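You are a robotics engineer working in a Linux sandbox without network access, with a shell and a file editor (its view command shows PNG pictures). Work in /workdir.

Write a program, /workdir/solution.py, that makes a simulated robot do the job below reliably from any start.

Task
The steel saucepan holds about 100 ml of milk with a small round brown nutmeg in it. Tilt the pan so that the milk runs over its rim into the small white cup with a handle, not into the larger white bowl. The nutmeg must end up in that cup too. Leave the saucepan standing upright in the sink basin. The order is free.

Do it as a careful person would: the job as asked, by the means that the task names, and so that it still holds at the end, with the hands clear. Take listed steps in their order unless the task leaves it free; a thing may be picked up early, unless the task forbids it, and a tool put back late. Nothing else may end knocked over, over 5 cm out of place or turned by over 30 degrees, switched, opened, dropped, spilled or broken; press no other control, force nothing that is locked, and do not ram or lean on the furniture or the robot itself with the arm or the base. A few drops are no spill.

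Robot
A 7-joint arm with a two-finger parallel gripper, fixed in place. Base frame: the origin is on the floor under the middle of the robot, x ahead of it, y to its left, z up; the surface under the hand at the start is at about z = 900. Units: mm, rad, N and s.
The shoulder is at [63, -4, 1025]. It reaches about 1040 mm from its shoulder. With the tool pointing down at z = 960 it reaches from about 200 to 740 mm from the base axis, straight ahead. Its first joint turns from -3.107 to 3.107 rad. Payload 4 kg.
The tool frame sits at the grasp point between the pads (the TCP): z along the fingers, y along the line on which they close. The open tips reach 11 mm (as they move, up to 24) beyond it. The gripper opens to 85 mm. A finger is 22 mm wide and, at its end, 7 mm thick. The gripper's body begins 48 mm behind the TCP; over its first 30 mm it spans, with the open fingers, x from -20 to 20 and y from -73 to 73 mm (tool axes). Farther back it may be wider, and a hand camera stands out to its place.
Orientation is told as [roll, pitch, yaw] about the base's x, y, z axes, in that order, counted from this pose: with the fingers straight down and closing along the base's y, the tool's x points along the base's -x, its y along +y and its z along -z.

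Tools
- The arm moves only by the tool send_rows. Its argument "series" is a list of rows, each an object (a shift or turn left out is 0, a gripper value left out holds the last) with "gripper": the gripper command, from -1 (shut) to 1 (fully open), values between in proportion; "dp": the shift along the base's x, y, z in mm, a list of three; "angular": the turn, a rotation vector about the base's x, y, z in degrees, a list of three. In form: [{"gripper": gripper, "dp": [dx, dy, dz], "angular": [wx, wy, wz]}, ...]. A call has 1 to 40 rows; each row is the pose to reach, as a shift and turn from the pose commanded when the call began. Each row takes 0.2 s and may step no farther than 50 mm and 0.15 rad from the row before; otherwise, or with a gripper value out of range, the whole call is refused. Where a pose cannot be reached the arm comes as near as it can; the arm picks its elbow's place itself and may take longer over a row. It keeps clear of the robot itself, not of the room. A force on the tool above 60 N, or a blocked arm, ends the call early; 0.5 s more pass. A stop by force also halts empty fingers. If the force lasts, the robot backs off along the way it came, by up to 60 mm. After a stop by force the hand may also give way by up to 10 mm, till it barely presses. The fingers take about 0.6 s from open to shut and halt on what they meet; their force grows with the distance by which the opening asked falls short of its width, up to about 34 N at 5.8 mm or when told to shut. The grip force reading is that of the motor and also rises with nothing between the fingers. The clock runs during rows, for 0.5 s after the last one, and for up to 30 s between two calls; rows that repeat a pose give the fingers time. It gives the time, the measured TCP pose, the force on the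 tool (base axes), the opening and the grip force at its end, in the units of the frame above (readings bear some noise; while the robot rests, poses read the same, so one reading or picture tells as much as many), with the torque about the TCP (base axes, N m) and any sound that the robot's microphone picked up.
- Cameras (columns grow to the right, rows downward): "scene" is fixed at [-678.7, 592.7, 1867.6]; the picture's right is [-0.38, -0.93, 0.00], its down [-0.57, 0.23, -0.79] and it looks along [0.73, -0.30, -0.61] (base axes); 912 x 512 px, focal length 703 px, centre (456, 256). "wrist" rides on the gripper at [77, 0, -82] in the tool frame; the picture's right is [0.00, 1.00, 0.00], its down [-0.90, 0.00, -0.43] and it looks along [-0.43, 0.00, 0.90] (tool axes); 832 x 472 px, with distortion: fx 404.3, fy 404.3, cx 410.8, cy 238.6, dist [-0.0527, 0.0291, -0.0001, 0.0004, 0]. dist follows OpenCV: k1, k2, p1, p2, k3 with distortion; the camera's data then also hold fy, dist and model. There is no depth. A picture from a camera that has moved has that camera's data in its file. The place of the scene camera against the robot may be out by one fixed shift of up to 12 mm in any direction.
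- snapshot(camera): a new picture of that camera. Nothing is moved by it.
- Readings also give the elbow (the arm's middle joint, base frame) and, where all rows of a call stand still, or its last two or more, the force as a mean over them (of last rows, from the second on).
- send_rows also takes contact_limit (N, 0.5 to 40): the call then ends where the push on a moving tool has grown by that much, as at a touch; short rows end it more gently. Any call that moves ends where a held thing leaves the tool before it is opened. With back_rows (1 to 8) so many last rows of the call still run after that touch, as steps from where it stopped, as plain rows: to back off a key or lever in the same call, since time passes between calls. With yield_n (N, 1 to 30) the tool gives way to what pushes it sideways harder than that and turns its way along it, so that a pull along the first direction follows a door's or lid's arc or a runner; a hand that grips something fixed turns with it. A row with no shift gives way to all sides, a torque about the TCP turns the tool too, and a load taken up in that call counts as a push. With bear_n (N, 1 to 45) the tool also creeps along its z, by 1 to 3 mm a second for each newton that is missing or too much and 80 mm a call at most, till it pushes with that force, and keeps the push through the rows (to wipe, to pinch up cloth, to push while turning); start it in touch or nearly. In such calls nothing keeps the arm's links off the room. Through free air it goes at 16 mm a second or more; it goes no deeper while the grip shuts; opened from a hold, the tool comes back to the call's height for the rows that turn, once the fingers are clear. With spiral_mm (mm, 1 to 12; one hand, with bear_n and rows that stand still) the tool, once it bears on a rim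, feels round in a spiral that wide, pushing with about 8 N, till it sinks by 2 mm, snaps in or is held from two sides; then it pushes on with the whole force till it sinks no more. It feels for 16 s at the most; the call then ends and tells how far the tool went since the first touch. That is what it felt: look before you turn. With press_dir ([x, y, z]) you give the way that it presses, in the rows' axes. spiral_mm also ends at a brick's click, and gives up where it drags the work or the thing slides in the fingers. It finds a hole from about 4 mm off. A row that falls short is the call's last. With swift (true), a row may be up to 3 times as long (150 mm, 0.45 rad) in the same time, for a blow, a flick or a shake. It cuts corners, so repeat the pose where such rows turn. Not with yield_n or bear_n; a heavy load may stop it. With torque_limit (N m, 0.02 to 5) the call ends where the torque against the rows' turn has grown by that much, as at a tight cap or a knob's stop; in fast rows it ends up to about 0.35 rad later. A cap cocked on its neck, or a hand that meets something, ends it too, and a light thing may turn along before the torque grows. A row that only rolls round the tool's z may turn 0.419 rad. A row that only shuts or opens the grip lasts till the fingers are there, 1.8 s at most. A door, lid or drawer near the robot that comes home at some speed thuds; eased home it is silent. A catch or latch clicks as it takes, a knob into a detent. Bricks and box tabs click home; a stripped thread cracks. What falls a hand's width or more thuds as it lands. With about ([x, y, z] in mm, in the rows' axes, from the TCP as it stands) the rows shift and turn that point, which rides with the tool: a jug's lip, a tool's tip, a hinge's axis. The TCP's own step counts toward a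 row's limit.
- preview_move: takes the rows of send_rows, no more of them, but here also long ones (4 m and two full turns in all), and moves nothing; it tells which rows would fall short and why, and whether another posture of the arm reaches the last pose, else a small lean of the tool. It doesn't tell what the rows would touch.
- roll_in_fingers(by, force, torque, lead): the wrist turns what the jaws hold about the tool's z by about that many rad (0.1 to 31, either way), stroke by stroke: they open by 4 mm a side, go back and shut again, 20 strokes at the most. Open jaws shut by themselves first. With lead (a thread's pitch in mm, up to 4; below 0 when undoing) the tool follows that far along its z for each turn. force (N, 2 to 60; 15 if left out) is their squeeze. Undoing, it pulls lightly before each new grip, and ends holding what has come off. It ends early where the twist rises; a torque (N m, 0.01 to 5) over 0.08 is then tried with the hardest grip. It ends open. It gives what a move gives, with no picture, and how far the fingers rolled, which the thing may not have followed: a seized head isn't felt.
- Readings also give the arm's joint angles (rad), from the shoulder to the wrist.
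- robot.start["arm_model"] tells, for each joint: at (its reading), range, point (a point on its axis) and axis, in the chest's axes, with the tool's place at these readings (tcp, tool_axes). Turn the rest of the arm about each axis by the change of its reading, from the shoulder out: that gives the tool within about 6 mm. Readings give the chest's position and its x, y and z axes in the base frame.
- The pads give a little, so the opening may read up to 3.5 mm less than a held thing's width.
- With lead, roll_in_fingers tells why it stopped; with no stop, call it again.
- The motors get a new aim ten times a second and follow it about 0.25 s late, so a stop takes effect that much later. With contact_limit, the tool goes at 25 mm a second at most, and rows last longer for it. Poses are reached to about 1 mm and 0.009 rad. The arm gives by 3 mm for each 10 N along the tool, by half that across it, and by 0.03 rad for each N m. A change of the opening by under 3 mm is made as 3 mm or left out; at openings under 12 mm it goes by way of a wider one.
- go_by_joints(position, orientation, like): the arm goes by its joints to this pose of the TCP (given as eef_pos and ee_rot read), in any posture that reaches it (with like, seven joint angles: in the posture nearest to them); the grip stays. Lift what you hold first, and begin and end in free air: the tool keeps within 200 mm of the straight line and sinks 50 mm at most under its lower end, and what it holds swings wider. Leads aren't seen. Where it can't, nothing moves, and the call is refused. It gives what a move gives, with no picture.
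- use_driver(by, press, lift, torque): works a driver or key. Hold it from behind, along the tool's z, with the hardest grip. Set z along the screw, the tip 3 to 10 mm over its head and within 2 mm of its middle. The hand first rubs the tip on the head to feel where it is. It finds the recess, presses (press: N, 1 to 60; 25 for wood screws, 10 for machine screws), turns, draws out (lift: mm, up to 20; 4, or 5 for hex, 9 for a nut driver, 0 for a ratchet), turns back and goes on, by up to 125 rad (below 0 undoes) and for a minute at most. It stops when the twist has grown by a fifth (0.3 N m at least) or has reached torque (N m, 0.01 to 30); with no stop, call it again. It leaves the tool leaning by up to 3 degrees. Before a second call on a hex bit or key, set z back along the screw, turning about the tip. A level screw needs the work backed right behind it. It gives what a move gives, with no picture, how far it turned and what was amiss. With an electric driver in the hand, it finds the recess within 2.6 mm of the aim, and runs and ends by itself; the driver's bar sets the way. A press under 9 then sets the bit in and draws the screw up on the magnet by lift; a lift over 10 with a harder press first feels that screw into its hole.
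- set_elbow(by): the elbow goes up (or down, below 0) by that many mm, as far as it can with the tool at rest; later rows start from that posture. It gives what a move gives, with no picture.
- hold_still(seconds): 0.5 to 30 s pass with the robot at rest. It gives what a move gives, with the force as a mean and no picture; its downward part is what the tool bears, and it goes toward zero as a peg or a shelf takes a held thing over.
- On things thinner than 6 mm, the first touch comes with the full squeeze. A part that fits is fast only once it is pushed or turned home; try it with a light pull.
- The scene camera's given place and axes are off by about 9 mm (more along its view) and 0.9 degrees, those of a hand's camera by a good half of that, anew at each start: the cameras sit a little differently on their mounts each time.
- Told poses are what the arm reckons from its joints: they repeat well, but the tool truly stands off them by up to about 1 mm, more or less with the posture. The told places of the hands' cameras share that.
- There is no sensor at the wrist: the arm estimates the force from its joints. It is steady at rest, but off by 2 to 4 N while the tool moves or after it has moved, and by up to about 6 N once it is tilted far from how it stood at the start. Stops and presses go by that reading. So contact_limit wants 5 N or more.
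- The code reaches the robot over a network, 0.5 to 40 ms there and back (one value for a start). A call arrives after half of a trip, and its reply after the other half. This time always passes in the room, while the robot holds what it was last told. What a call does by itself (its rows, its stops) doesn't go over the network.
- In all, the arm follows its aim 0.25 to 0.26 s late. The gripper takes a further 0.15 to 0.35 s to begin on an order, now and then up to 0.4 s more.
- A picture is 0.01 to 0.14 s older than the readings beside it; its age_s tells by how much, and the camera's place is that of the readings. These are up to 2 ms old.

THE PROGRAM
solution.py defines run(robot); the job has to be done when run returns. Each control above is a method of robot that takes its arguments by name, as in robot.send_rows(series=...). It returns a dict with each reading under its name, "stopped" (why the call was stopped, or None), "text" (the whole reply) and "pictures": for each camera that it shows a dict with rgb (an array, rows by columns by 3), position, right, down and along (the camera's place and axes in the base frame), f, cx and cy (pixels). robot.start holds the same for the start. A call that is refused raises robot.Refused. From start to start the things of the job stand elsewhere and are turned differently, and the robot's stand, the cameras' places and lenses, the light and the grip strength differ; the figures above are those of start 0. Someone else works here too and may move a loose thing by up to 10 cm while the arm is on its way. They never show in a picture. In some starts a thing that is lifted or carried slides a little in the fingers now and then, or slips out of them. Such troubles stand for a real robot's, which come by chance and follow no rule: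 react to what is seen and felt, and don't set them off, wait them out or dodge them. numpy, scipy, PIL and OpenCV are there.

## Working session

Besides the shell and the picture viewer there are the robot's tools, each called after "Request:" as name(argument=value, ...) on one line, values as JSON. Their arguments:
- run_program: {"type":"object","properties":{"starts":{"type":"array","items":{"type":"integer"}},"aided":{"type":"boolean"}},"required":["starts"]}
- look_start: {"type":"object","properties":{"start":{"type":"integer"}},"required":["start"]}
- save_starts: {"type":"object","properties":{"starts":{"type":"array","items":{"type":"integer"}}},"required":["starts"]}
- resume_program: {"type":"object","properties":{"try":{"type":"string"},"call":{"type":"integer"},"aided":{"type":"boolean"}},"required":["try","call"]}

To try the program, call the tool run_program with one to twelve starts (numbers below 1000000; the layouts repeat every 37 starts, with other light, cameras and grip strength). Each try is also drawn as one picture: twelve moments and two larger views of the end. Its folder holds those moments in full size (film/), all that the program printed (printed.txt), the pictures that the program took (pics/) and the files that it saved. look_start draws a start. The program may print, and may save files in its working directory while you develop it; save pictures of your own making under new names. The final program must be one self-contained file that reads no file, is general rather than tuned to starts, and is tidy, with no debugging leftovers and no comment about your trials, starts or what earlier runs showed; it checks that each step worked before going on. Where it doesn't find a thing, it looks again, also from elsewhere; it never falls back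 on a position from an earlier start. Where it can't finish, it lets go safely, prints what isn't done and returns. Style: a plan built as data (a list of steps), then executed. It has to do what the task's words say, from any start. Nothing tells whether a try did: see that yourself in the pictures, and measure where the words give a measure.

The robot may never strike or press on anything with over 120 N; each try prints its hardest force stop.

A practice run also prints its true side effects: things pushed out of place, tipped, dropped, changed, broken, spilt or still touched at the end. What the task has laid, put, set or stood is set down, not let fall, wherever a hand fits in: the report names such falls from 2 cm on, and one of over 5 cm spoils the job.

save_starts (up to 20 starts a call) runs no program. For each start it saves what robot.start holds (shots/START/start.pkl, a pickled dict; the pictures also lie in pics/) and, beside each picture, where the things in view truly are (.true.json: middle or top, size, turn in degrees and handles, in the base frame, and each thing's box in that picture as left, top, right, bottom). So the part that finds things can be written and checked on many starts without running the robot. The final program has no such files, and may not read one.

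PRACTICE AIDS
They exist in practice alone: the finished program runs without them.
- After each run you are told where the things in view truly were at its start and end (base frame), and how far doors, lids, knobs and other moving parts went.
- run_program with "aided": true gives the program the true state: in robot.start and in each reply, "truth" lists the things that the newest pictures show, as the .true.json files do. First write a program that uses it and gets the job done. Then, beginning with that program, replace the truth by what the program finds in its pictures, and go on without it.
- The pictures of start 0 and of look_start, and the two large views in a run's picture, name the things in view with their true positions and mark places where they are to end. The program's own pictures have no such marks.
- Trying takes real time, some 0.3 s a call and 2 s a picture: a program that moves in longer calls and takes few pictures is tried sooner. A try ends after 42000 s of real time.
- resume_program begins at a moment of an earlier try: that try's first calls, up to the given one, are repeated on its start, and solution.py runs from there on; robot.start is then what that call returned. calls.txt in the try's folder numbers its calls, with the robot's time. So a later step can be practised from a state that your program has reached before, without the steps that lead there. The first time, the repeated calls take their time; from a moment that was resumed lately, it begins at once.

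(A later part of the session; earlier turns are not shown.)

```bash
cd /workdir; wc -l dev/main.py dev/hook.py; sed -n 1,330p dev/main.py
```

```text
  797 dev/main.py
   59 dev/hook.py
  856 total
"""Pour the milk and the nutmeg from the saucepan into the cup, then stand the pan in the sink.

Things are found by matching their outlines to the edges in the hand camera's pictures. The pan is
held at the root of its handle, with the fingertips against its wall. Its rim is watched while it is
held, so that the lip stays over the cup even if the pan slides in the fingers.

Lengths are in mm and angles in degrees. The pan's frame lies at the middle of its rim, with x
pointing away from the handle and z up.
"""
from collections import namedtuple

import cv2
import numpy as np
from scipy.optimize import minimize
from scipy.spatial import cKDTree
from scipy.spatial.transform import Rotation

X, Y, Z = np.eye(3)

# The things.
COUNTER = 900.0
PAN_RADIUS, PAN_HEIGHT = 70.0, 80.0
HANDLE_END, HANDLE_WIDTH, HANDLE_DROP = 210.0, 22.0, 12.0
CUP_RADIUS, CUP_HEIGHT, CUP_REACH = 35.3, 71.0, 66.0
SINK_SIZE, SINK_DEPTH = (376.0, 436.0), 168.0
DRAIN = np.array([28.0, 0.0, -SINK_DEPTH])

# The robot.
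SHOULDER = np.array([60.0, 0.0, 1025.0])
UPPER_ARM, FOREARM, HAND = 421.0, 314.0, 310.0
TOOL_DOWN = np.diag([-1.0, 1.0, -1.0])
CAMERA, CAMERA_SLANT = np.array([77.0, 0.0, -82.0]), 25.5
READY_POSTURE = [-0.2, 0.0, 0.0, 1.6, 0.0, 1.3, 0.0]
FULLY_OPEN = 85.0

# The way of working.
SURVEY_HEIGHT = COUNTER + 430
STATIONS = [(400, 70), (340, -90), (420, 290), (520, -60), (520, 160), (400, -250)]
CARRY_HEIGHT = COUNTER + PAN_HEIGHT + 42
CUP_DISTANCE = PAN_RADIUS + CUP_REACH + 12
AIMING_TILT, FULL_TILT = 55.0, 122.0
SETBACKS = 5

# Blur in pixels for searching and for measuring, and the least match that counts as seen.
ROUGH, SHARP = 1.8, 1.0
SEEN = 0.45


class Trouble(Exception):
    """A step did not work."""


def require(condition, complaint):
    if not condition:
        raise Trouble(complaint)


# ---------------------------------------------------------------------------------------- geometry

def turn(axis, degrees):
    return Rotation.from_rotvec(np.radians(degrees) * np.asarray(axis)).as_matrix()


def pose(position=(0, 0, 0), rotation=np.eye(3)):
    frame = np.eye(4)
    frame[:3, :3], frame[:3, 3] = rotation, position
    return frame


def upright(position, yaw):
    return pose(position, turn(Z, yaw))


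def at_height(frame, height):
    return pose((*frame[:2, 3], height), frame[:3, :3])


def apply(frame, points):
    return np.asarray(points) @ frame[:3, :3].T + frame[:3, 3]


def heading(degrees):
    angle = np.radians(degrees)
    return np.stack([np.cos(angle), np.sin(angle), np.zeros_like(angle)], -1)


def bearing(vector):
    return np.degrees(np.arctan2(vector[1], vector[0]))


def tilt_of(frame):
    return np.degrees(np.arccos(np.clip(frame[2, 2], -1, 1)))


def apart(points, place):
    """Distance on the level."""
    return np.linalg.norm((np.asarray(points) - place)[..., :2], axis=-1)


def grid(*axes):
    return np.stack(np.meshgrid(*axes, indexing='ij'), -1).reshape(-1, len(axes)).astype(float)


def around(reach, step):
    return np.arange(-(reach // step), reach // step + 1) * step


def ring(radius, count=64):
    return heading(np.arange(count) * 360 / count) * radius


def gap(a, b):
    """Distance and angle between two poses."""
    spin = Rotation.from_matrix(b[:3, :3] @ a[:3, :3].T)
    return np.linalg.norm(b[:3, 3] - a[:3, 3]), np.degrees(spin.magnitude())


def blend(a, b, share):
    spin = Rotation.from_matrix(b[:3, :3] @ a[:3, :3].T).as_rotvec()
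    return pose(a[:3, 3] + share * (b[:3, 3] - a[:3, 3]),
                Rotation.from_rotvec(share * spin).as_matrix() @ a[:3, :3])


def timed(waypoints, speed, spin):
    """Poses 0.2 s apart along the waypoints, easing in and out; speed and spin are per second."""
    legs = [max(d / speed, a / spin, 1e-6) for d, a in map(gap, waypoints, waypoints[1:])]
    marks = np.r_[0, np.cumsum(legs)]
    count = int(np.ceil(marks[-1] / 0.2)) + 2
    pace = np.minimum(np.minimum(np.arange(1, count + 1), np.arange(count, 0, -1)), 3)
    places = np.interp(np.cumsum(pace) / pace.sum() * marks[-1], marks, np.arange(len(marks)))
    starts = np.minimum(places.astype(int), len(legs) - 1)
    return [blend(waypoints[i], waypoints[i + 1], s - i) for i, s in zip(starts, places)]


def leaning(degrees):
    """Tool orientation with the camera in front and the fingertips leaning forward."""
    return turn(Y, -degrees) @ turn(Z, 180) @ TOOL_DOWN


def eye_at(place, ahead=0.0):
    """Tool pose that puts the camera at a place, looking down or by some degrees ahead."""
    rotation = leaning(CAMERA_SLANT + ahead)
    return pose(np.asarray(place) - rotation @ CAMERA, rotation)


# Tool poses in the pan's frame: holding it, and looking at it.
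GRIP = pose((-83.7, 0, -19), leaning(20))
HOVER = eye_at((-40, 0, 250), ahead=5)


def slid_pans(slides):
    """Rotations and places of a pan slid by (forward, sideways, up, pitch, roll, yaw) in the pads."""
    pads = np.array([GRIP[0, 3], 0, -HANDLE_DROP])
    rotations = Rotation.from_rotvec(slides[..., [4, 3, 5]], degrees=True).as_matrix()
    return rotations, pads - rotations @ pads + slides[..., :3]


def pouring(cup, way, lip, tilt):
    """Pan pose at a tilt. It pours toward the bearing `way`, over its rim at its own bearing `lip`."""
    behind = np.interp(tilt, (0, 30, 45, AIMING_TILT, 85, 95), (CUP_DISTANCE - PAN_RADIUS, 62, 38, 4, 4, 14))
    above = np.interp(tilt, (0, 45, 55, 60, 65, 70, 80, 90), (34, 34, 38, 32, 25, 19, 11, 8))
    rotation = turn(np.cross(Z, heading(way)), tilt) @ turn(Z, way - lip)
    return pose(cup - behind * heading(way) + above * Z - rotation @ heading(lip) * PAN_RADIUS, rotation)


def pouring_path(cup, way, lip, first, last, step=2.5):
    return [pouring(cup, way, lip, tilt) for tilt in np.linspace(first, last, int(abs(last - first) / step) + 1)]


# ------------------------------------------------------------------------------------------ vision

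def basin_edge():
    rays = ring(1.0)
    rounded = (np.abs(2 * rays[:, :2] / SINK_SIZE) ** 14).sum(1) ** (-1 / 14)
    return rays * rounded[:, None]


# Outlines, each a set of curves about the middle of the thing's rim.
PAN_RIM = np.array([ring(PAN_RADIUS - 3), ring(PAN_RADIUS)])
CUP_RIM = np.array([ring(CUP_RADIUS - 2.8), ring(CUP_RADIUS)])
BASIN = np.array([basin_edge(), ring(32) + DRAIN, ring(44) + DRAIN])
NEAR_ARC = heading(np.linspace(60, 300, 97))
HELD_RIM = np.array([NEAR_ARC * (PAN_RADIUS - inset) for inset in (3, 0.9, 0)])
HELD_FLOOR = np.array([NEAR_ARC * (PAN_RADIUS - 7) - (PAN_HEIGHT - 3) * Z])


def sample(image, pixels):
    """Image values at pixel places given as (..., n, 2)."""
    rows = pixels.reshape(-1, *pixels.shape[-2:]).astype(np.float32)
    return cv2.remap(image, rows, None, cv2.INTER_LINEAR).reshape(*pixels.shape[:-1], *image.shape[2:])


class View:
    """A picture of the hand camera; `offset` is the error of the camera's mount in tool axes."""

    def __init__(self, picture, tool, offset):
        self.rgb, self.tool = picture['rgb'], tool
        self.axes = np.array([picture['right'], picture['down'], picture['along']], float)
        self.place = np.asarray(picture['position'], float) + tool[:3, :3] @ offset
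        self.focal = np.array([picture['f'], picture.get('fy', picture['f'])])
        self.centre = np.array([picture['cx'], picture['cy']])
        self.dist = np.asarray(picture.get('dist', np.zeros(5)), float)
        self.tone = np.sqrt(self.rgb.astype(np.float32) + 8)
        self.edges = {blur: self.edge_tensor(blur) for blur in (ROUGH, SHARP)}

    def edge_tensor(self, blur):
        smooth = cv2.GaussianBlur(self.tone, (0, 0), blur)
        gx, gy = (cv2.Sobel(smooth, cv2.CV_32F, *order, scale=blur / 8) for order in ((1, 0), (0, 1)))
        return np.dstack([(gx * gx).sum(2), (gx * gy).sum(2), (gy * gy).sum(2)])

    def project(self, points):
        local = (np.asarray(points) - self.place) @ self.axes.T
        flat = local[..., :2] / np.maximum(local[..., 2:], 1.0)
        r2 = np.minimum((flat ** 2).sum(-1, keepdims=True), 4.0)
        return flat * (1 + self.dist[0] * r2 + self.dist[1] * r2 ** 2) * self.focal + self.centre

    def rays(self):
        """Directions through every second pixel, as an image."""
        rows, columns = (np.arange(0, n, 2) for n in self.rgb.shape[:2])
        pixels = grid(rows, columns)[:, None, ::-1]
        flat = cv2.undistortPoints((pixels - self.centre) / self.focal, np.eye(3), self.dist)[:, 0]
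        return (np.c_[flat, np.ones(len(flat))] @ self.axes).reshape(len(rows), len(columns), 3)

    def shows(self, pixels):
        rows, columns = self.rgb.shape[:2]
        return ((pixels > 2) & (pixels < (columns - 3, rows - 3))).all(-1)

    def colours(self, points):
        return sample(cv2.GaussianBlur(self.rgb, (0, 0), 1.5), self.project(points)) + 12.0

    def match(self, outlines, blur):
        """How well outlines (..., curves, points, 3) run along edges of the picture, from 0 to 1."""
        pixels = self.project(outlines)
        tangent = np.gradient(pixels, axis=-2)
        tx, ty = np.moveaxis(tangent / (np.linalg.norm(tangent, axis=-1, keepdims=True) + 1e-9), -1, 0)
        xx, xy, yy = np.moveaxis(sample(self.edges[blur], pixels), -1, 0)
        along = np.maximum(xx * tx * tx + 2 * xy * tx * ty + yy * ty * ty, 0)
        contrast = np.maximum(np.sqrt(np.maximum(xx + yy - along, 0)) - np.sqrt(along), 0)
        shown = self.shows(pixels)
        support = (shown * contrast / (contrast + 0.25)).mean(-1) / np.maximum(shown.mean(-1), 0.6)
        return support.mean(-1)


def best_fits(score, trials, count, spacing):
    """Search the trials roughly, then polish the best few; gives their values, best first.

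    score(values, blur) rates rows of values. What all the trials agree on is left as it is.
    """
    rough = np.concatenate([score(part, ROUGH) for part in np.array_split(trials, len(trials) // 2000 + 1)])
    free = np.eye(trials.shape[1])[np.ptp(trials, axis=0) > 0]
    options = dict(initial_simplex=np.vstack([np.zeros(len(free)), 0.8 * np.eye(len(free))]),
                   xatol=0.05, fatol=1e-3)
    fits = []
    for _ in range(count):
        start = trials[rough.argmax()]
        rough[np.abs(trials - start).max(1) < spacing] = -1
        fit = minimize(lambda shift: -score((start + shift @ free)[None], SHARP)[0], np.zeros(len(free)),
                       method='Nelder-Mead', options=options)
        fits.append((fit.fun, start + fit.x @ free))
    return [values for _, values in sorted(fits, key=lambda fit: fit[0])]


def fit_outline(views, outline, trials, count=1):
    """Places among the trials where the outline fits all the views, best first."""
    def score(places, blur):
        curves = outline[:, ::2] if blur == ROUGH else outline
        return np.mean([view.match(places[:, None, None] + curves, blur) for view in views], 0)
    return best_fits(score, trials, count, spacing=25)


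def locate(views, outline, guess, reach, rise=0):
    """The outline's place near a guess, or None unless every view shows it there."""
    step = 1.5 if reach < 20 else 2.0
    place, = fit_outline(views, outline, guess + grid(around(reach, step), around(reach, step), around(rise, 3)))
    shown = min(view.match(place + outline, SHARP) for view in views) > SEEN
    return place if shown and abs(place[2] - guess[2]) < rise + 5 else None


def sightings(views, outline, height, rise):
    """Places at this height, give or take `rise`, where every view shows the outline."""
    trials = grid(np.arange(150, 800, 3), np.arange(-500, 850, 3), [height])
    trials = trials[np.all([view.shows(view.project(trials)) for view in views], 0)]
    places = (locate(views, outline, guess, 12, rise) for guess in fit_outline(views, outline, trials, 3))
    return (place for place in places if place is not None)


def pan_at(view, place):
    """Pose of the pan whose rim lies at the place, or None if no handle stands out from it."""
    yaws = np.arange(-180, 180, 0.5)
    middle = place - 7 * Z - np.arange(PAN_RADIUS + 10, 170, 3)[:, None] * heading(yaws)[:, None]
    half = heading(yaws + 90)[:, None] * HANDLE_WIDTH / 2
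    scores = np.minimum(*(view.match((middle + side)[:, None], SHARP) for side in (half, -half)))
    return upright(place, yaws[scores.argmax()]) if scores.max() > 0.38 else None


def is_white(view, cup):
    colour = np.median(view.colours(cup + ring(CUP_RADIUS - 1.5)), 0)
    return colour.min() > 0.55 * colour.max() and colour.mean() > 0.7 * np.median(view.rgb)


def holds_milk(view, cup):
    """From above, an empty cup's floor lies in shadow, while milk is as bright as the rim."""
    middle, rim = view.colours(cup + np.array([ring(8) - 30 * Z, ring(CUP_RADIUS - 1.5)]))
    return np.median(middle) > 0.65 * np.median(rim)


def holds_nutmeg(view, pan, drain):
    """Whether a small dark ball lies in the pan, leaving out where the drain may show."""
    spots = grid(around(58, 1.5), around(58, 1.5), [11 - PAN_HEIGHT])
    spots = spots[(apart(spots, 0) < 58) & (apart(apply(pan, spots), drain) > 55)]
    cores, skirts = (apply(pan, spots[:, None] + ring(radius, 16)) for radius in (5, 13))
    darker = np.log(view.colours(skirts) / view.colours(cores))[..., 2]
    return (np.quantile(darker, 0.25, axis=1) > 0.48)[view.shows(view.project(skirts)).all(1)].any()


def held_match(view, slides, curves, blur):
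    rotations, places = slid_pans(slides)
    points = curves[:, ::2 if blur == ROUGH else 1] @ rotations.transpose(0, 2, 1)[:, None] + places[:, None, None]
    return view.match(apply(view.tool @ np.linalg.inv(GRIP), points), blur)


def measure_slide(view, before):
    """How the pan has slid in the fingers, or None if its rim is not seen."""
    def score(slides, blur):
        change = (((slides - before) / (5, 0.5, 4, 10, 0.7, 1)) ** 2).sum(1)
        askew = ((slides[:, [1, 4, 5]] / (0.5, 0.7, 1)) ** 2).sum(1)
        return (held_match(view, slides, HELD_RIM, blur) + 0.4 * held_match(view, slides, HELD_FLOOR, ROUGH)
                - 0.015 * np.log1p(change) - 0.002 * askew)
    trials = grid(np.arange(-8, 17), [0], np.arange(-16, 9, 1.5), np.arange(-12, 37, 2), [0], [0])
    slide = best_fits(score, np.vstack([trials, before + 0.1]), 5, spacing=3)[0]
```

```bash
cd /workdir; sed -n 330,700p dev/main.py
```

```text
    slide = best_fits(score, np.vstack([trials, before + 0.1]), 5, spacing=3)[0]
    return slide if held_match(view, slide[None], HELD_RIM, SHARP)[0] > SEEN else None


def standing_things(views):
    """Points on what stands on the counter, by stereo between the first view and the others."""
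    def mean(image):
        return cv2.blur(image, (7, 7))

    def laid_out(index, points):
        image = sample(greys[index], views[index].project(points))
        return image, mean(image), mean(image * image) - mean(image) ** 2

    greys = [cv2.GaussianBlur(view.tone.mean(2), (0, 0), 1.0) for view in views]
    eye, rays = views[0].place, views[0].rays()
    rays /= -rays[..., 2:]
    a, a_mean, a_spread = laid_out(0, eye + 100 * rays)
    heights, likeness = np.arange(COUNTER - 20, COUNTER + 230, 4), []
    for height in heights:
        others = (laid_out(index, eye + (eye[2] - height) * rays) for index in range(1, len(views)))
        pairs = [2 * (mean(a * b) - a_mean * b_mean) / (a_spread + b_spread + 0.1 * (a_mean - b_mean) ** 2 + 0.01)
                 for b, b_mean, b_spread in others]
        likeness.append(np.sort(pairs, 0)[1:].mean(0))
    best, height = np.max(likeness, 0), heights[np.argmax(likeness, 0)]
    rival = np.where(np.abs(heights[:, None, None] - height) > 16, likeness, -1).max(0)
    points = (eye + (eye[2] - height)[..., None] * rays)[(best > 0.65) & (best > rival + 0.1) & (height > COUNTER + 18)]
    return points[cKDTree(points).query_ball_point(points, 8, return_length=True) >= 14]


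# ---------------------------------------------------------------------------------------- planning

# Balls (x, y, z, radius) that stand for the pan in its frame and for the hand in the tool's frame.
PAN_BALLS = np.array([(*(point - depth * Z), 0) for depth in np.linspace(0, PAN_HEIGHT, 5) for point in ring(PAN_RADIUS, 32)]
                     + [(-x, 0, -HANDLE_DROP, 12) for x in (120, 160, HANDLE_END - 5)])
HAND_BALLS = np.array([(0, 0, -z, 52) for z in np.linspace(80, HAND, 6)] + [(62, y, -108, 32) for y in (-25, 25)])


def obstacles(tops):
    """Search tree of the columns that reach from these points down to the counter."""
    columns = np.vstack([tops - depth * Z for depth in range(0, 230, 8)] + [SHOULDER - 400 * Z])
    kept = columns[columns[:, 2] > COUNTER]
    return cKDTree(np.unique(np.round(kept / 3), axis=0) * 3)


def elbows(wrist, swivels):
    """Elbow places for a wrist place, swivelled by these angles from the highest one."""
    span = np.linalg.norm(wrist - SHOULDER)
    line = (wrist - SHOULDER) / span
    along = (span ** 2 + UPPER_ARM ** 2 - FOREARM ** 2) / (2 * span)
    side = np.cross(line, Z) / np.linalg.norm(line[:2])
    outward = heading(np.asarray(swivels)) @ np.array([np.cross(side, line), side, line])
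    return SHOULDER + along * line + np.sqrt(max(UPPER_ARM ** 2 - along ** 2, 0)) * outward


def off_segment(points, a, b):
    share = np.clip((points - a) @ (b - a) / ((b - a) @ (b - a)), 0, 1)
    return np.linalg.norm(points - a - share[:, None] * (b - a), axis=1)


def margins(pan, grip, room):
    """Room to spare at a pan pose: in reach, in the wrist's bend, to the arm, to things, to the counter."""
    tool = pan @ grip
    wrist = apply(tool, -HAND * Z)
    span = np.linalg.norm(wrist - SHOULDER)
    joints = elbows(wrist, (0, -20, 20, -40, 40))
    bend = np.degrees(np.arccos(np.clip(((wrist - joints) @ tool[:3, 2]).max() / FOREARM, -1, 1)))
    body, hand = apply(pan, PAN_BALLS[:, :3]), apply(tool, HAND_BALLS[:, :3])
    to_arm = [off_segment(body, SHOULDER - 300 * Z, SHOULDER) - 50, np.linalg.norm(body - SHOULDER, axis=1) - 68]
    for elbow in joints[:3]:
        to_arm += [off_segment(body, SHOULDER, elbow) - 48, off_segment(body, elbow, wrist) - 45]
    to_things = room.query(np.vstack([body, hand]), distance_upper_bound=100)[0]
    return np.array([min(span - 245, 730 - span), 3 * (117 - bend), (to_arm - PAN_BALLS[:, 3]).min(),
                     (to_things - np.r_[PAN_BALLS[:, 3], HAND_BALLS[:, 3]]).min(),
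                     (hand[:, 2] - HAND_BALLS[:, 3]).min() - COUNTER])


def tightness(pans, grip, room):
    """Near zero where every margin at every pose is ample; it grows steeply as they shrink."""
    least = np.min([margins(pan, grip, room) for pan in pans], 0)
    return 3000 * np.exp(-least / 5).sum()


def plan_route(start, goal, grip, room):
    """Upright pan poses from start to goal, by way of the bend that leaves the most room."""
    first, last = (np.r_[frame[:3, 3], bearing(frame[:3, 0])] for frame in (start, goal))
    options = []
    for x, y, share in grid(around(120, 40), around(120, 40), np.linspace(0, 1, 5)):
        bend = (first + last) / 2 + (x, y, 0, (share - 0.5) * (last - first)[3])
        length = apart(first, bend) + apart(last, bend) + 20 * abs(share - 0.5)
        options.append((0.3 * length, np.vstack([np.linspace(first, bend, 10), np.linspace(bend, last, 10)[1:]])))
    best_cost, best = np.inf, None
    for effort, rows in sorted(options, key=lambda option: option[0]):
        if effort < best_cost:
            route = [upright(row[:3], row[3]) for row in rows]
            cost = effort + tightness(route[2:-2], grip, room)
            if cost < best_cost:
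                best_cost, best = cost, route
    return best


def plan_glance(cup, pan, grip, room):
    """Pose of the held pan from which the camera sees the cup past its side."""
    def cost(glance):
        return tightness([glance], grip, room) + np.dot(gap(pan, glance), (0.5, 1))
    return min((at_height(upright(cup + CUP_DISTANCE * heading(yaw + side), yaw), CARRY_HEIGHT)
                for yaw in around(60, 10) for side in (-55, 55)), key=cost)


def plan_pours(cup, pan, grip, room):
    """Pairs of (way, lip) for pouring from the pan's side of the cup, the roomiest first."""
    def cost(choice):
        poses = [pouring(cup, *choice, tilt) for tilt in (0, 30, 45, 55, 65, 80, 100, FULL_TILT)]
        return tightness(poses, grip, room) + 0.5 * abs(choice[0] - choice[1])
    choices = grid(bearing(cup - pan[:3, 3]) + around(60, 5), around(60, 15))
    return sorted((choice for choice in choices if abs(choice[0] - choice[1]) < 112), key=cost)


# ----------------------------------------------------------------------------------------- the arm

class Arm:
    """Moves given as tool poses, with a check after each call."""

    def __init__(self, robot):
        self.robot, self.state = robot, robot.start
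        self.opening, self.holding, self.camera_offset = 1.0, False, np.zeros(3)

    @property
    def tool(self):
        return pose(self.state['eef_pos'], Rotation.from_euler('xyz', self.state['ee_rot']).as_matrix() @ TOOL_DOWN)

    def call(self, control, **arguments):
        try:
            self.state = control(**arguments)
        except self.robot.Refused as refusal:
            raise Trouble(f'the robot refused a move ({refusal})') from refusal
        stopped = self.state['stopped']
        if self.holding and (self.state['gripper_width'] < HANDLE_WIDTH / 2 or 'left the tool' in (stopped or '')):
            self.holding = False
            raise Trouble('the pan slipped out of the fingers')
        require(not stopped or 'contact_limit' in arguments, stopped)
        return bool(stopped)

    def rows(self, poses):
        base = self.tool
        return [{'gripper': self.opening, 'dp': (frame[:3, 3] - base[:3, 3]).tolist(),
                 'angular': Rotation.from_matrix(frame[:3, :3] @ base[:3, :3].T).as_rotvec(degrees=True).tolist()}
                for frame in poses]

    def follow(self, waypoints, speed=180, spin=35, **touch):
        """Go along the waypoints; with contact_limit, tells whether a touch ended the move."""
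        poses = timed([self.tool, *waypoints], speed, spin)
        for first in range(0, len(poses), 40):
            part = poses[first:first + 40]
            if self.call(self.robot.send_rows, series=self.rows(part), **touch):
                return True
            distance, angle = gap(self.tool, part[-1])
            require(distance < 8 and angle < 4, 'a pose was out of reach')
        return False

    def travel(self, goal):
        height = max(self.tool[2, 3], goal[2, 3])
        self.follow([at_height(self.tool, height), at_height(goal, height), goal])
        self.raise_elbow()

    def swing_to(self, goal):
        orientation = Rotation.from_matrix(goal[:3, :3] @ TOOL_DOWN).as_euler('xyz')
        self.call(self.robot.go_by_joints, position=goal[:3, 3].tolist(), orientation=orientation.tolist(),
                  like=READY_POSTURE)

    def raise_elbow(self):
        """Left to itself, the elbow drifts down toward the counter."""
        sag = elbows(apply(self.tool, -HAND * Z), [0])[0, 2] - self.state['elbow'][2]
        if sag > 50:
            self.call(self.robot.set_elbow, by=float(sag - 10))

    def open_to(self, width):
        self.opening = 2 * width / FULLY_OPEN - 1
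        self.call(self.robot.send_rows, series=[{'gripper': self.opening}] * 2)

    def look(self):
        return View(self.robot.snapshot(camera='wrist')['pictures']['wrist'], self.tool, self.camera_offset)

    def look_from(self, goal):
        self.travel(goal)
        return self.look()


# ----------------------------------------------------------------------------------------- the job

class Job:
    """What is known so far, and the steps of the plan."""

    def __init__(self, robot):
        self.arm = Arm(robot)
        self.pan = None             # pose in which the pan stands, or stood when it was taken
        self.cup = self.sink = None  # middles of their rims
        self.clutter = None         # points on the other things near the cup
        self.slide = np.zeros(6)    # of the pan in the fingers
        self.aim = None             # (way, lip) of the pour
        self.calibrated = self.poured = False

    @property
    def grip(self):
        rotation, place = slid_pans(self.slide)
        return np.linalg.inv(pose(place, rotation)) @ GRIP

    @property
    def held_pan(self):
        return self.arm.tool @ np.linalg.inv(self.grip)

    def room(self):
        """Obstacles for carrying the pan: the clutter and the cup, with room for the cup's handle."""
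        return obstacles(np.vstack([self.clutter, self.cup + ring(CUP_REACH - 15)]))

    def search(self, outline, height, rise, first=0):
        """Go round the stations and give each place where the outline shows, with a view of it."""
        for station in STATIONS[first:] + STATIONS[:first]:
            views = [self.arm.look_from(eye_at((*np.add(station, shift), SURVEY_HEIGHT))) for shift in (25, -25)]
            for place in sightings(views, outline, height, rise):
                yield place, views[-1]

    def measure_pan(self, reach):
        view = self.arm.look_from(self.pan @ HOVER)
        place = locate([view], PAN_RIM, self.pan[:3, 3], reach)
        pan = None if place is None else pan_at(view, place)
        require(pan is not None, 'the pan is not where it was seen')
        self.pan = pan
        return view

    def watch_pan(self):
        for _ in range(2):
            view = self.arm.look()
            slide = measure_slide(view, self.slide)
            if slide is not None:
                self.slide = slide
                return view
        raise Trouble('the rim of the held pan is not seen')

    def carry(self, pans, speed=80, spin=25, **touch):
        return self.arm.follow([pan @ self.grip for pan in pans], speed, spin, **touch)

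    def carry_to(self, goal):
        route = plan_route(self.held_pan, goal, self.grip, self.room())
        self.carry(route[1:])
        self.arm.raise_elbow()
        return self.watch_pan()

    def tilt_to(self, tilt, spin):
        self.carry(pouring_path(self.cup, *self.aim, tilt_of(self.held_pan), tilt)[:-1]
                   + [pouring(self.cup, *self.aim, tilt)], speed=70, spin=spin)
        self.arm.raise_elbow()
        return self.watch_pan()

    def stand_pan(self, place):
        """Carry the pan over the place, lower it till it touches, and let go."""
        self.carry_to(at_height(place, CARRY_HEIGHT))
        self.carry([pose(18 * Z) @ place])
        self.watch_pan()
        self.carry([pose(15 * Z) @ place])
        for _ in range(3):
            touched = self.carry([pose(-15 * Z) @ place], speed=10, contact_limit=6)
            if touched and self.held_pan[2, 3] < place[2, 3] + 8:
                break
        require(touched and self.held_pan[2, 3] < place[2, 3] + 15, 'the pan did not come to rest')
        self.arm.holding, self.pan = False, place
        self.arm.open_to(55)
        self.arm.follow([self.arm.tool @ pose(-50 * Z)], speed=60)
        self.arm.open_to(FULLY_OPEN)

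    def withdraw(self):
        """Take the empty hand up, and out from under a tap."""
        tool = self.arm.tool
        if tool[2, 3] < COUNTER + 200:
            raised = at_height(tool, max(tool[2, 3] + 30, COUNTER + 70))
            back = -70 * heading(bearing(tool[:3, 3])) if apart(tool[:3, 3], SHOULDER) > 350 else np.zeros(3)
            self.arm.follow([raised, at_height(pose(back) @ tool, COUNTER + 230)], speed=100)
        self.arm.open_to(FULLY_OPEN)

    def let_go(self):
        """Stand a held pan where it was taken from, and clear the hand."""
        if self.arm.holding:
            if self.aim is not None and tilt_of(self.held_pan) > 20:
                self.tilt_to(0, spin=20)
            self.stand_pan(self.pan)
        self.withdraw()

    def get_ready(self):
        self.withdraw()
        self.arm.swing_to(eye_at((*STATIONS[0], SURVEY_HEIGHT)))

    def find_pan(self):
        for place, view in self.search(PAN_RIM, COUNTER + PAN_HEIGHT, rise=21):
            self.pan = pan_at(view, place)
            if self.pan is not None:
                self.pan[2, 3] = COUNTER + PAN_HEIGHT
                return
        raise Trouble('no upright pan is seen on the counter')

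    def calibrate(self):
        """Seen from three sides, the pan seems to shift by the error of the camera's mount."""
        equations, seen = [], []
        for yaw in (60, -60, 0):
            view = self.arm.look_from(self.pan @ upright((0, 0, 0), yaw) @ HOVER)
            place = locate([view], PAN_RIM, self.pan[:3, 3], 24, rise=21)
            require(place is not None, 'the pan is not where it was seen')
            equations.append(np.c_[X, Y, -view.tool[:3, :3]])
            seen.append(place - self.pan[2, 3] * Z)
        equations, seen = np.vstack(equations), np.concatenate(seen)
        solution = np.linalg.lstsq(equations, seen, rcond=None)[0]
        require(np.abs(equations @ solution - seen).max() < 4, 'the views of the pan disagree')
        self.pan[:2, 3] = solution[:2]
        self.arm.camera_offset = self.arm.camera_offset + solution[2:]
        self.calibrated = True

    def find_sink(self):
        for place, _ in self.search(BASIN, COUNTER, rise=15, first=2):
            self.sink = np.r_[place[:2], COUNTER]
            return
        raise Trouble('no sink is seen')

    def find_cup(self):
        for place, view in self.search(CUP_RIM, COUNTER + CUP_HEIGHT, rise=0):
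            if is_white(view, place) and apart(place, self.sink) > max(SINK_SIZE) / 2:
                self.cup = locate([self.arm.look_from(eye_at(place + 260 * Z))], CUP_RIM, place, 18)
                if self.cup is not None:
                    return
        raise Trouble('no small white cup is seen')

    def map_clutter(self):
        middle = np.array([max(self.cup[0], self.pan[0, 3]) + 50, self.cup[1] + 20, SURVEY_HEIGHT])
        views = [self.arm.look_from(eye_at(middle + 50 * shift)) for shift in (-Y, X, Y, -X, 0)]
        points = standing_things(views[::-1])
        in_pan = apply(np.linalg.inv(self.pan), points)
        on_pan = off_segment(in_pan * (1, 1, 0), 0 * X, -HANDLE_END * X) < HANDLE_WIDTH
        on_pan |= apart(in_pan, 0) < PAN_RADIUS + 15
        on_cup = apart(points, self.cup) < CUP_REACH + 10
        self.clutter = points[~(on_pan | on_cup) | (points[:, 2] > COUNTER + PAN_HEIGHT + 12)]

    def grip_pan(self):
        """Straddle the handle, bring the fingertips up against the pan's wall, and shut."""
        self.measure_pan(reach=24)
        self.arm.open_to(48)
        behind = self.pan @ pose(-14 * X) @ GRIP
        for height, manner in ((45, dict(speed=100)), (0, dict(speed=25, contact_limit=10))):
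            touched = self.arm.follow([pose(45 * Z) @ behind, pose(height * Z) @ behind], **manner)
            require(not touched, 'the fingers met something on the way down')
            place = locate([self.arm.look()], PAN_RIM, self.pan[:3, 3], 6, rise=3)
            require(place is not None and apart(place, self.pan[:3, 3]) < 5, 'the pan is not where it was seen')
        self.arm.open_to(HANDLE_WIDTH + 5)
        self.arm.follow([self.pan @ pose(5 * X) @ GRIP], speed=15)
        self.arm.open_to(0)
        require(abs(self.arm.state['gripper_width'] - HANDLE_WIDTH) < 4, 'the handle is not between the fingers')
        self.pan = at_height(self.arm.tool @ np.linalg.inv(GRIP), self.pan[2, 3])
        self.pan = upright(self.pan[:3, 3], bearing(self.pan[:3, 0]))

        # The pan now lies in a known place in the hand, which refines the camera's offset.
        view = self.arm.look()
        trials = grid(*[around(5, 0.5)] * 3, [0], [0], [0])
        shift = best_fits(lambda slides, blur: held_match(view, slides, HELD_RIM, blur), trials, 3, spacing=2)[0]
        require(held_match(view, shift[None], HELD_RIM, SHARP)[0] > SEEN and np.abs(shift).max() < 5,
                'the pan does not sit right in the hand')
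        self.arm.camera_offset = self.arm.camera_offset - GRIP[:3, :3].T @ shift[:3]
        self.arm.holding, self.slide, self.aim = True, np.zeros(6), None

    def lift_pan(self):
        self.carry([pose(20 * Z) @ self.pan], speed=30)
        self.carry([at_height(self.pan, CARRY_HEIGHT)], speed=60)
        self.watch_pan()
        require(tilt_of(self.held_pan) < 15, 'the pan hangs askew')

    def check_cup(self):
```

```bash
cd /workdir; sed -n 700,800p dev/main.py; cat dev/hook.py; cat dev/t2.py; cat dev/t3.py; cat dev/t5.py; cat dev/show.sh; ls; ls runs 2>/dev/null | tail; nproc
```

```text
    def check_cup(self):
        for _ in range(3):
            view = self.carry_to(plan_glance(self.cup, self.held_pan, self.grip, self.room()))
            place = locate([view], CUP_RIM, self.cup, 40)
            require(place is not None, 'the cup is not where it was seen')
            if apart(place, self.cup) < 8:
                self.cup = (self.cup + place) / 2
                return
            self.cup = place
        raise Trouble('the cup does not stay in one place')

    def aim_pan(self):
        """Tilt the pan short of spilling, with its lip over the cup."""
        room = obstacles(self.clutter)
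        self.aim = plan_pours(self.cup, self.held_pan, self.grip, room)[0]
        path = pouring_path(self.cup, *self.aim, 0, FULL_TILT, step=10)
        require(min(margins(pan, self.grip, room).min() for pan in path) > -5, 'there is no room to pour')
        self.carry_to(path[0])
        self.tilt_to(AIMING_TILT - 10, spin=15)
        for _ in range(4):
            self.tilt_to(AIMING_TILT, spin=8)
            if gap(self.held_pan, pouring(self.cup, *self.aim, AIMING_TILT))[0] < 4:
                return
        raise Trouble('the pan keeps sliding in the fingers')

    def pour_milk(self):
        self.tilt_to(92, spin=5.5)
        require(tilt_of(self.held_pan) > 85, 'the pan is not tilted far enough to drain')

    def pour_nutmeg(self):
        self.tilt_to(FULL_TILT, spin=5)
        require(tilt_of(self.held_pan) > FULL_TILT - 8, 'the pan is not tilted far enough for the nutmeg')
        view = self.tilt_to(0, spin=22)
        require(not holds_nutmeg(view, self.held_pan, self.sink + DRAIN), 'the nutmeg is still in the pan')
        self.poured = True

    def stand_in_sink(self):
        """Pan and handle lie along the basin's length, a little to the front of a tap."""
        yaw = 70 * np.sign(self.sink[1])
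        self.stand_pan(upright(self.sink + 62 * heading(yaw) - 20 * X + (PAN_HEIGHT - SINK_DEPTH) * Z, yaw))

    def check_pan(self):
        view = self.measure_pan(reach=30)
        self.poured = not holds_nutmeg(view, self.pan, self.sink + DRAIN)
        require(self.poured, 'the nutmeg is still in the pan')

    def check_milk(self):
        self.withdraw()
        view = self.arm.look_from(eye_at(self.cup + 260 * Z))
        place = locate([view], CUP_RIM, self.cup, 40)
        require(place is not None and holds_milk(view, place), 'no cup with milk is seen')


# ---------------------------------------------------------------------------------------- the plan

# After a setback the hand lets go and the plan goes on from the step named by `retry`.
Step = namedtuple('Step', 'name action retry skip', defaults=(None, lambda job: False))

PLAN = [
    Step('get ready', Job.get_ready, 'get ready'),
    Step('find the pan', Job.find_pan, 'get ready'),
    Step('calibrate the camera', Job.calibrate, 'get ready', skip=lambda job: job.calibrated),
    Step('find the sink', Job.find_sink, 'find the sink', skip=lambda job: job.sink is not None),
    Step('find the cup', Job.find_cup, 'find the cup', skip=lambda job: job.poured),
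    Step('map the things near the cup', Job.map_clutter, 'get ready', skip=lambda job: job.poured),
    Step('grip the pan', Job.grip_pan, 'get ready'),
    Step('lift the pan', Job.lift_pan, 'get ready'),
    Step('check the place of the cup', Job.check_cup, 'get ready', skip=lambda job: job.poured),
    Step('bring the lip over the cup', Job.aim_pan, 'get ready', skip=lambda job: job.poured),
    Step('pour the milk', Job.pour_milk, 'get ready', skip=lambda job: job.poured),
    Step('pour the nutmeg', Job.pour_nutmeg, 'get ready', skip=lambda job: job.poured),
    Step('stand the pan in the sink', Job.stand_in_sink, 'get ready'),
    Step('see the pan upright and empty', Job.check_pan),
    Step('see the milk in the cup', Job.check_milk),
]


def run(robot):
    job, names = Job(robot), [step.name for step in PLAN]
    index, setbacks = 0, 0
    while index < len(PLAN):
        step = PLAN[index]
        try:
            if not step.skip(job):
                step.action(job)
            index += 1
        except Trouble as trouble:
            print(f'Could not {step.name}: {trouble}.')
            setbacks += 1
            try:
                job.let_go()
            except Trouble as further:
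                print(f'Could not let go: {further}.')
            if step.retry is None or setbacks > SETBACKS or job.arm.holding:
                print('Not done:', ', '.join(later.name for later in PLAN[index:] if not later.skip(job)))
                return
            index = names.index(step.retry)
    print('Done: the milk and the nutmeg are poured, and the pan stands in the sink.')


# ===== practice logging, not part of the final program =====
import pickle, time as _time
_LOG = open('log.txt', 'w')
def _log(*a):
    _LOG.write(' '.join(str(np.round(x, 2).tolist()) if isinstance(x, (np.ndarray, np.floating, float)) else str(x) for x in a) + '\n'); _LOG.flush()
_S = dict(step='', n=0, T={}, job=None)
def _wrap(owner, name, after):
    f = getattr(owner, name) if owner else globals()[name]
    def g(*a, **k):
        t = _time.process_time(); r = f(*a, **k); after(r, _time.process_time() - t, *a, **k); return r
    setattr(owner, name, g) if owner else globals().__setitem__(name, g)
_call = Arm.call
def _c(self, control, **k):
    try: return _call(self, control, **k)
    finally:
        r = self.state
        _log('  st', r['time'], 'rows%d' % len(k['series']) if 'series' in k else list(k.items())[0], r['eef_pos'], r['ee_rot'], 'F', r['ft_force'], 'w', r['gripper_width'], 'q', r['joint angles'], 'el', r['elbow'], r['stopped'] or '')
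        if 'by' in k: _log('ELBOW', k['by'], r['text'][:160].replace('\n', ' '))
Arm.call = _c
def _look(self):
    shot = self.robot.snapshot(camera='wrist'); tr = shot.get('truth') or []
    pickle.dump(dict(shot['pictures']['wrist'], p=self.tool[:3, 3], R=self.tool[:3, :3], truth=tr, tag=_S['step'], offset=self.camera_offset, width=self.state['gripper_width']), open('snap%02d_%s.pkl' % (_S['n'], _S['step']), 'wb'))
    _log(' look', _S['n'], shot.get('time')); _S['n'] += 1
    for t in tr:
        o = _S['T'].get(t['name'])
        if o and t['name'] not in ('nutmeg', 'glass') and not (t['name'] == 'saucepan' and self.state['gripper_width'] < 30) and 'centre' in t and np.linalg.norm(np.subtract(o['centre'], t['centre'])) > 4:
            _log('MOVED', _S['step'], self.state['time'], t['name'], o['centre'], o.get('yaw'), t['centre'], t.get('yaw'))
        _S['T'][t['name']] = t
    return View(shot['pictures']['wrist'], self.tool, self.camera_offset)
Arm.look = _look
def _oname(o): return 'pan' if o is PAN_RIM else 'cup' if o is CUP_RIM else 'sink'
_locate = locate
def locate(views, outline, guess, reach, rise=0):
    global SEEN
    keep, SEEN = SEEN, -1
    p = _locate(views, outline, guess, reach, rise); SEEN = keep
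    if p is None: _log('LOC', _S['step'], _oname(outline), 'height off'); return None
    s = np.array([v.match(p + outline, SHARP) for v in views])
    _log('LOC', _S['step'], _oname(outline), p.round(1), s, 'ok' if s.min() > SEEN else 'NO')
    return p if s.min() > SEEN else None
_wrap(None, 'pan_at', lambda r, t, v, p: _log('HANDLE', None if r is None else bearing(r[:3, 0])))
_wrap(None, 'is_white', lambda r, t, v, c: _log('WHITE', r, np.median(v.colours(c + ring(CUP_RADIUS - 1.5)), 0), np.median(v.rgb)))
_wrap(None, 'measure_slide', lambda r, t, v, b: _log('SLIDE', _S['step'], None if r is None else r.round(1), None if r is None else held_match(v, r[None], HELD_RIM, SHARP)[0]))
_wrap(None, 'plan_route', lambda r, t, a, b, g, room: _log('ROUTE', 'via', r[9][:3, 3].round(), round(bearing(r[9][:3, 0])), 'to', b[:3, 3].round(), round(bearing(b[:3, 0])), np.min([margins(p, g, room) for p in r], 0).round(), t))
_wrap(None, 'plan_pours', lambda r, t, cup, pan, g, room: _log('POUR', r[0].round(), np.min([margins(p, g, room) for p in pouring_path(cup, *r[0], 0, FULL_TILT, 5)], 0).round(), t))
def _step(s):
    def act(job):
        _S['step'] = s.action.__name__; _S['job'] = job; t = _time.process_time()
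        try: s.action(job)
        except Trouble as e:
            _log('TROUBLE', _S['step'], e); _S['step'] = 'let_go'; raise
        T = _S['T']; cup = T.get('cup')
        err = None if cup is None or job.cup is None else (job.cup - np.array(cup['centre']) + 15.5 * heading(cup['yaw']))[:2].round(1)
        _log('STEP', _S['step'], job.arm.state['time'], 'cpu', _time.process_time() - t, 'offset', job.arm.camera_offset.round(1), 'cuperr', err)
        if _S['step'] == 'map_clutter': np.save('clutter.npy', job.clutter)
    return s._replace(action=act)
PLAN = [_step(s) for s in PLAN]
import pickle,glob,time,json,sys,numpy as np
exec(open('main.py').read())
def load(run,tag): return [pickle.load(open(f,'rb')) for f in sorted(glob.glob(f'/workdir/runs/{run}/snap*_{tag}.pkl'))]
C=pickle.load(open('/tmp/cal.pkl','rb'))
r='009_start16'; pts=standing_things([View(s,pose(s['p'],s['R']),C[r][0]) for s in load(r,'scan')][::-1])-[300,180,0]
pts=pts[(pts[:,0]>195)|(pts[:,1]<-310)]
def true_clutter(px,py):
    P=[]
    def ell(x,y,a,b,z0,z1):
        for z in np.arange(z0,z1+.1,4): P.append(heading(np.arange(0,360,10.))*[a,b,0]+[x,y,z])
    ell(px+240,py-150,25,39,900,1000); ell(px+240,py-150,16,24,1000,1020); ell(px+240,py-135,13,27,1020,1070); ell(px+300,py-40,45,45,900,990); ell(px+200,py-401,55,55,950,995)
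    P.append(grid(np.arange(px+150,px+400,10),np.arange(py-700,py-465,10),[950,975,1000,1024]))
    return cKDTree(np.vstack(P))
def layouts():
    for i in range(37):
        T={}
        for f in glob.glob(f'/workdir/shots/{i}/pics/*.true.json'):
            d=json.load(open(f))
            for t in (d if isinstance(d,list) else d.get('things',d.get('truth'))): T[t['name']]=t
        yield i,T
if __name__=='__main__':
  for i,T in layouts():
    if i==0: print(T.get('soap dispenser'),T.get('soap dispenser pump'),T['saucepan']['centre'])
    if 'cup' not in T or 'saucepan' not in T: print(i,'unknown'); continue
    px,py=T['saucepan']['centre'][:2]; t=T['cup']; cup=np.array(t['centre'])*[1,1,0]+[0,0,971]-15.5*heading(t['yaw'])
    cl=pts+[px,py,0]; room=obstacles(cl); room2=obstacles(np.vstack([cl,cup+ring(51)])); tr=true_clutter(px,py)
    pan=upright((px+70,py,CARRY_HEIGHT),0); gl=plan_glance(cup,pan,GRIP,room2); aim=plan_pours(cup,gl,GRIP,room)[0]
    M=lambda ps,rm: np.min([margins(p,GRIP,rm) for p in ps],0).clip(-99,99).round().astype(int)
    path=pouring_path(cup,*aim,0,122,5); rt=plan_route(gl,path[0],GRIP,room2)
    print(i,int(px),(cup-[px,py,0])[:2].round().astype(int),'gl',round(bearing(gl[:3,0])),'aim',aim.round().astype(int),M(path,room),'true',M(path,tr)[3],'route',M(rt,room2)[:4],M(rt,tr)[3])
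import pickle,glob,sys,numpy as np
exec(open('main.py').read())
run=sys.argv[1]
cl=np.load(f'../runs/{run}/clutter.npy')
print(len(cl)); near=cl[cl[:,0]<500]; near=near[near[:,1]>-190]
print(np.unique((near/10).round()*10,axis=0,return_counts=True))
S=[pickle.load(open(f,'rb')) for f in sorted(glob.glob(f'../runs/{run}/snap*_map_clutter.pkl'))][-5:]
v=View(S[-1],pose(S[-1]['p'],S[-1]['R']),S[-1]['offset']); im=v.rgb.copy()
for p in v.project(near): cv2.circle(im,tuple(int(x) for x in p),1,(255,0,0),-1)
cv2.imwrite('m.png',im[:,:,::-1])
import pickle,glob,sys,time,numpy as np
from scipy.optimize import least_squares
exec(open('main.py').read())
C=pickle.load(open('/tmp/cal.pkl','rb'))
def true_slide(s):
    t=next((t for t in s['truth'] if t['name']=='saucepan'),None)
    if not t or t['tilt']<30: return None
    nominal=pose(s['p'],s['R'])@np.linalg.inv(GRIP)
    def res(v):
        sp,m=slid_pans(v); P=nominal@pose(m,sp)
        return np.r_[apply(P,(-70,0,-40))-t['centre'],1.5*(tilt_of(P)-t['tilt']),0.5*v[[1,4,5]]]
    return least_squares(res,np.zeros(6)).x
def lip(x):
    sp,m=slid_pans(x); return sp@heading(-25)*70+m
def data(pattern='../runs/0*'):
    for d in sorted(glob.glob(pattern)):
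        r=d.split('/')[-1]
        if int(r[:3])<8: continue
        seq=[]
        for f in sorted(glob.glob(d+'/snap*.pkl')):
            s=pickle.load(open(f,'rb'))
            if s['width']>30 or s['width']<15 or s['tag'] in('shut','grip_pan','lookcup','t105','t112','t102','t107','back','mid','oversink','low','down','stand_in_sink','check_cup','let_go'): continue
            seq.append((s['tag'],View(s,pose(s['p'],s['R']),C[r][0] if r in C else s['offset']),true_slide(s)))
        yield r,seq
def variant(wb=.4,wp=.015,sag=0.0,yaws=(0,),stages=1,n=5,ask=.002):
    def f(view,before):
        def score(slides,blur):
            change=(((slides-before)/(5,0.5,4,10,0.7,1))**2).sum(1); askew=((slides[:,[1,4,5]]/(0.5,0.7,1))**2).sum(1)
            rise=np.maximum(slides[:,2]-0.5,0)**2+np.maximum(-slides[:,3]-0.5,0)**2
            return held_match(view,slides,HELD_RIM,blur)+wb*held_match(view,slides,HELD_FLOOR,ROUGH)-wp*np.log1p(change)-ask*askew-sag*rise
        trials=grid(np.arange(-4,17),[0],np.arange(-15,3,1.5),np.arange(-4,37,2),[0],yaws); trials=trials[np.abs(trials[:,0]-0.3*trials[:,3])<8]
        trials=np.vstack([trials,before+.1])
        if stages==1: x=best_fits(score,trials,n,3)[0]
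        else:
            rough=np.concatenate([score(p,ROUGH) for p in np.array_split(trials,len(trials)//2000+1)]); out=[]
            rng=np.random.default_rng(0)
            for _ in range(n):
                x=trials[rough.argmax()]; rough[np.abs(trials-x).max(1)<3]=-1
                cov=np.diag(np.array([1.2,.4,1.5,2,.6,.8])**2)
                for blur in [ROUGH]*2+[SHARP]*6:
                    pop=np.vstack([x,rng.multivariate_normal(x,cov,150)]); sc=score(pop,blur); el=pop[np.argsort(-sc)[:15]]
                    cov=(el-x).T@(el-x)/15; x=el.mean(0)
                out.append((score(x[None],SHARP)[0],x))
            x=max(out,key=lambda o:o[0])[1]
        return x,held_match(view,x[None],HELD_RIM,SHARP)[0]
    return f
if __name__=='__main__':
  D=list(data())
  for kw in eval(sys.argv[1]):
    f=variant(**kw); E=[]; bad=[]; t0=time.time(); n=0
    for r,seq in D:
        prev=np.zeros(6)
        for tag,v,t in seq:
            prev,sc=f(v,prev); n+=1
            if t is None: continue
            e=lip(prev)-lip(t); E.append(np.r_[e,sc])
            if np.linalg.norm(e)>5.5: bad.append((r,tag,e.round().astype(int).tolist()))
    E=np.array(E); print(kw,len(E),'mean',E.mean(0).round(2),'sd',E.std(0).round(2),'minsc',np.sort(E[:,3])[:3].round(2),round((time.time()-t0)/n,2),'s',bad,flush=True)
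#!/bin/bash
# show.sh N pattern
for d in $(ls -d /workdir/runs/* | tail -$1); do echo == $(basename $d); grep -h -E "$2" $d/log.txt | cut -c1-170; done
dev
pics
runs
shots
solution.py
start0
009_start26
009_start27
009_start29
009_start34
009_start4
009_start6
009_start8
010_start26
010_start29
010_start4
2
```

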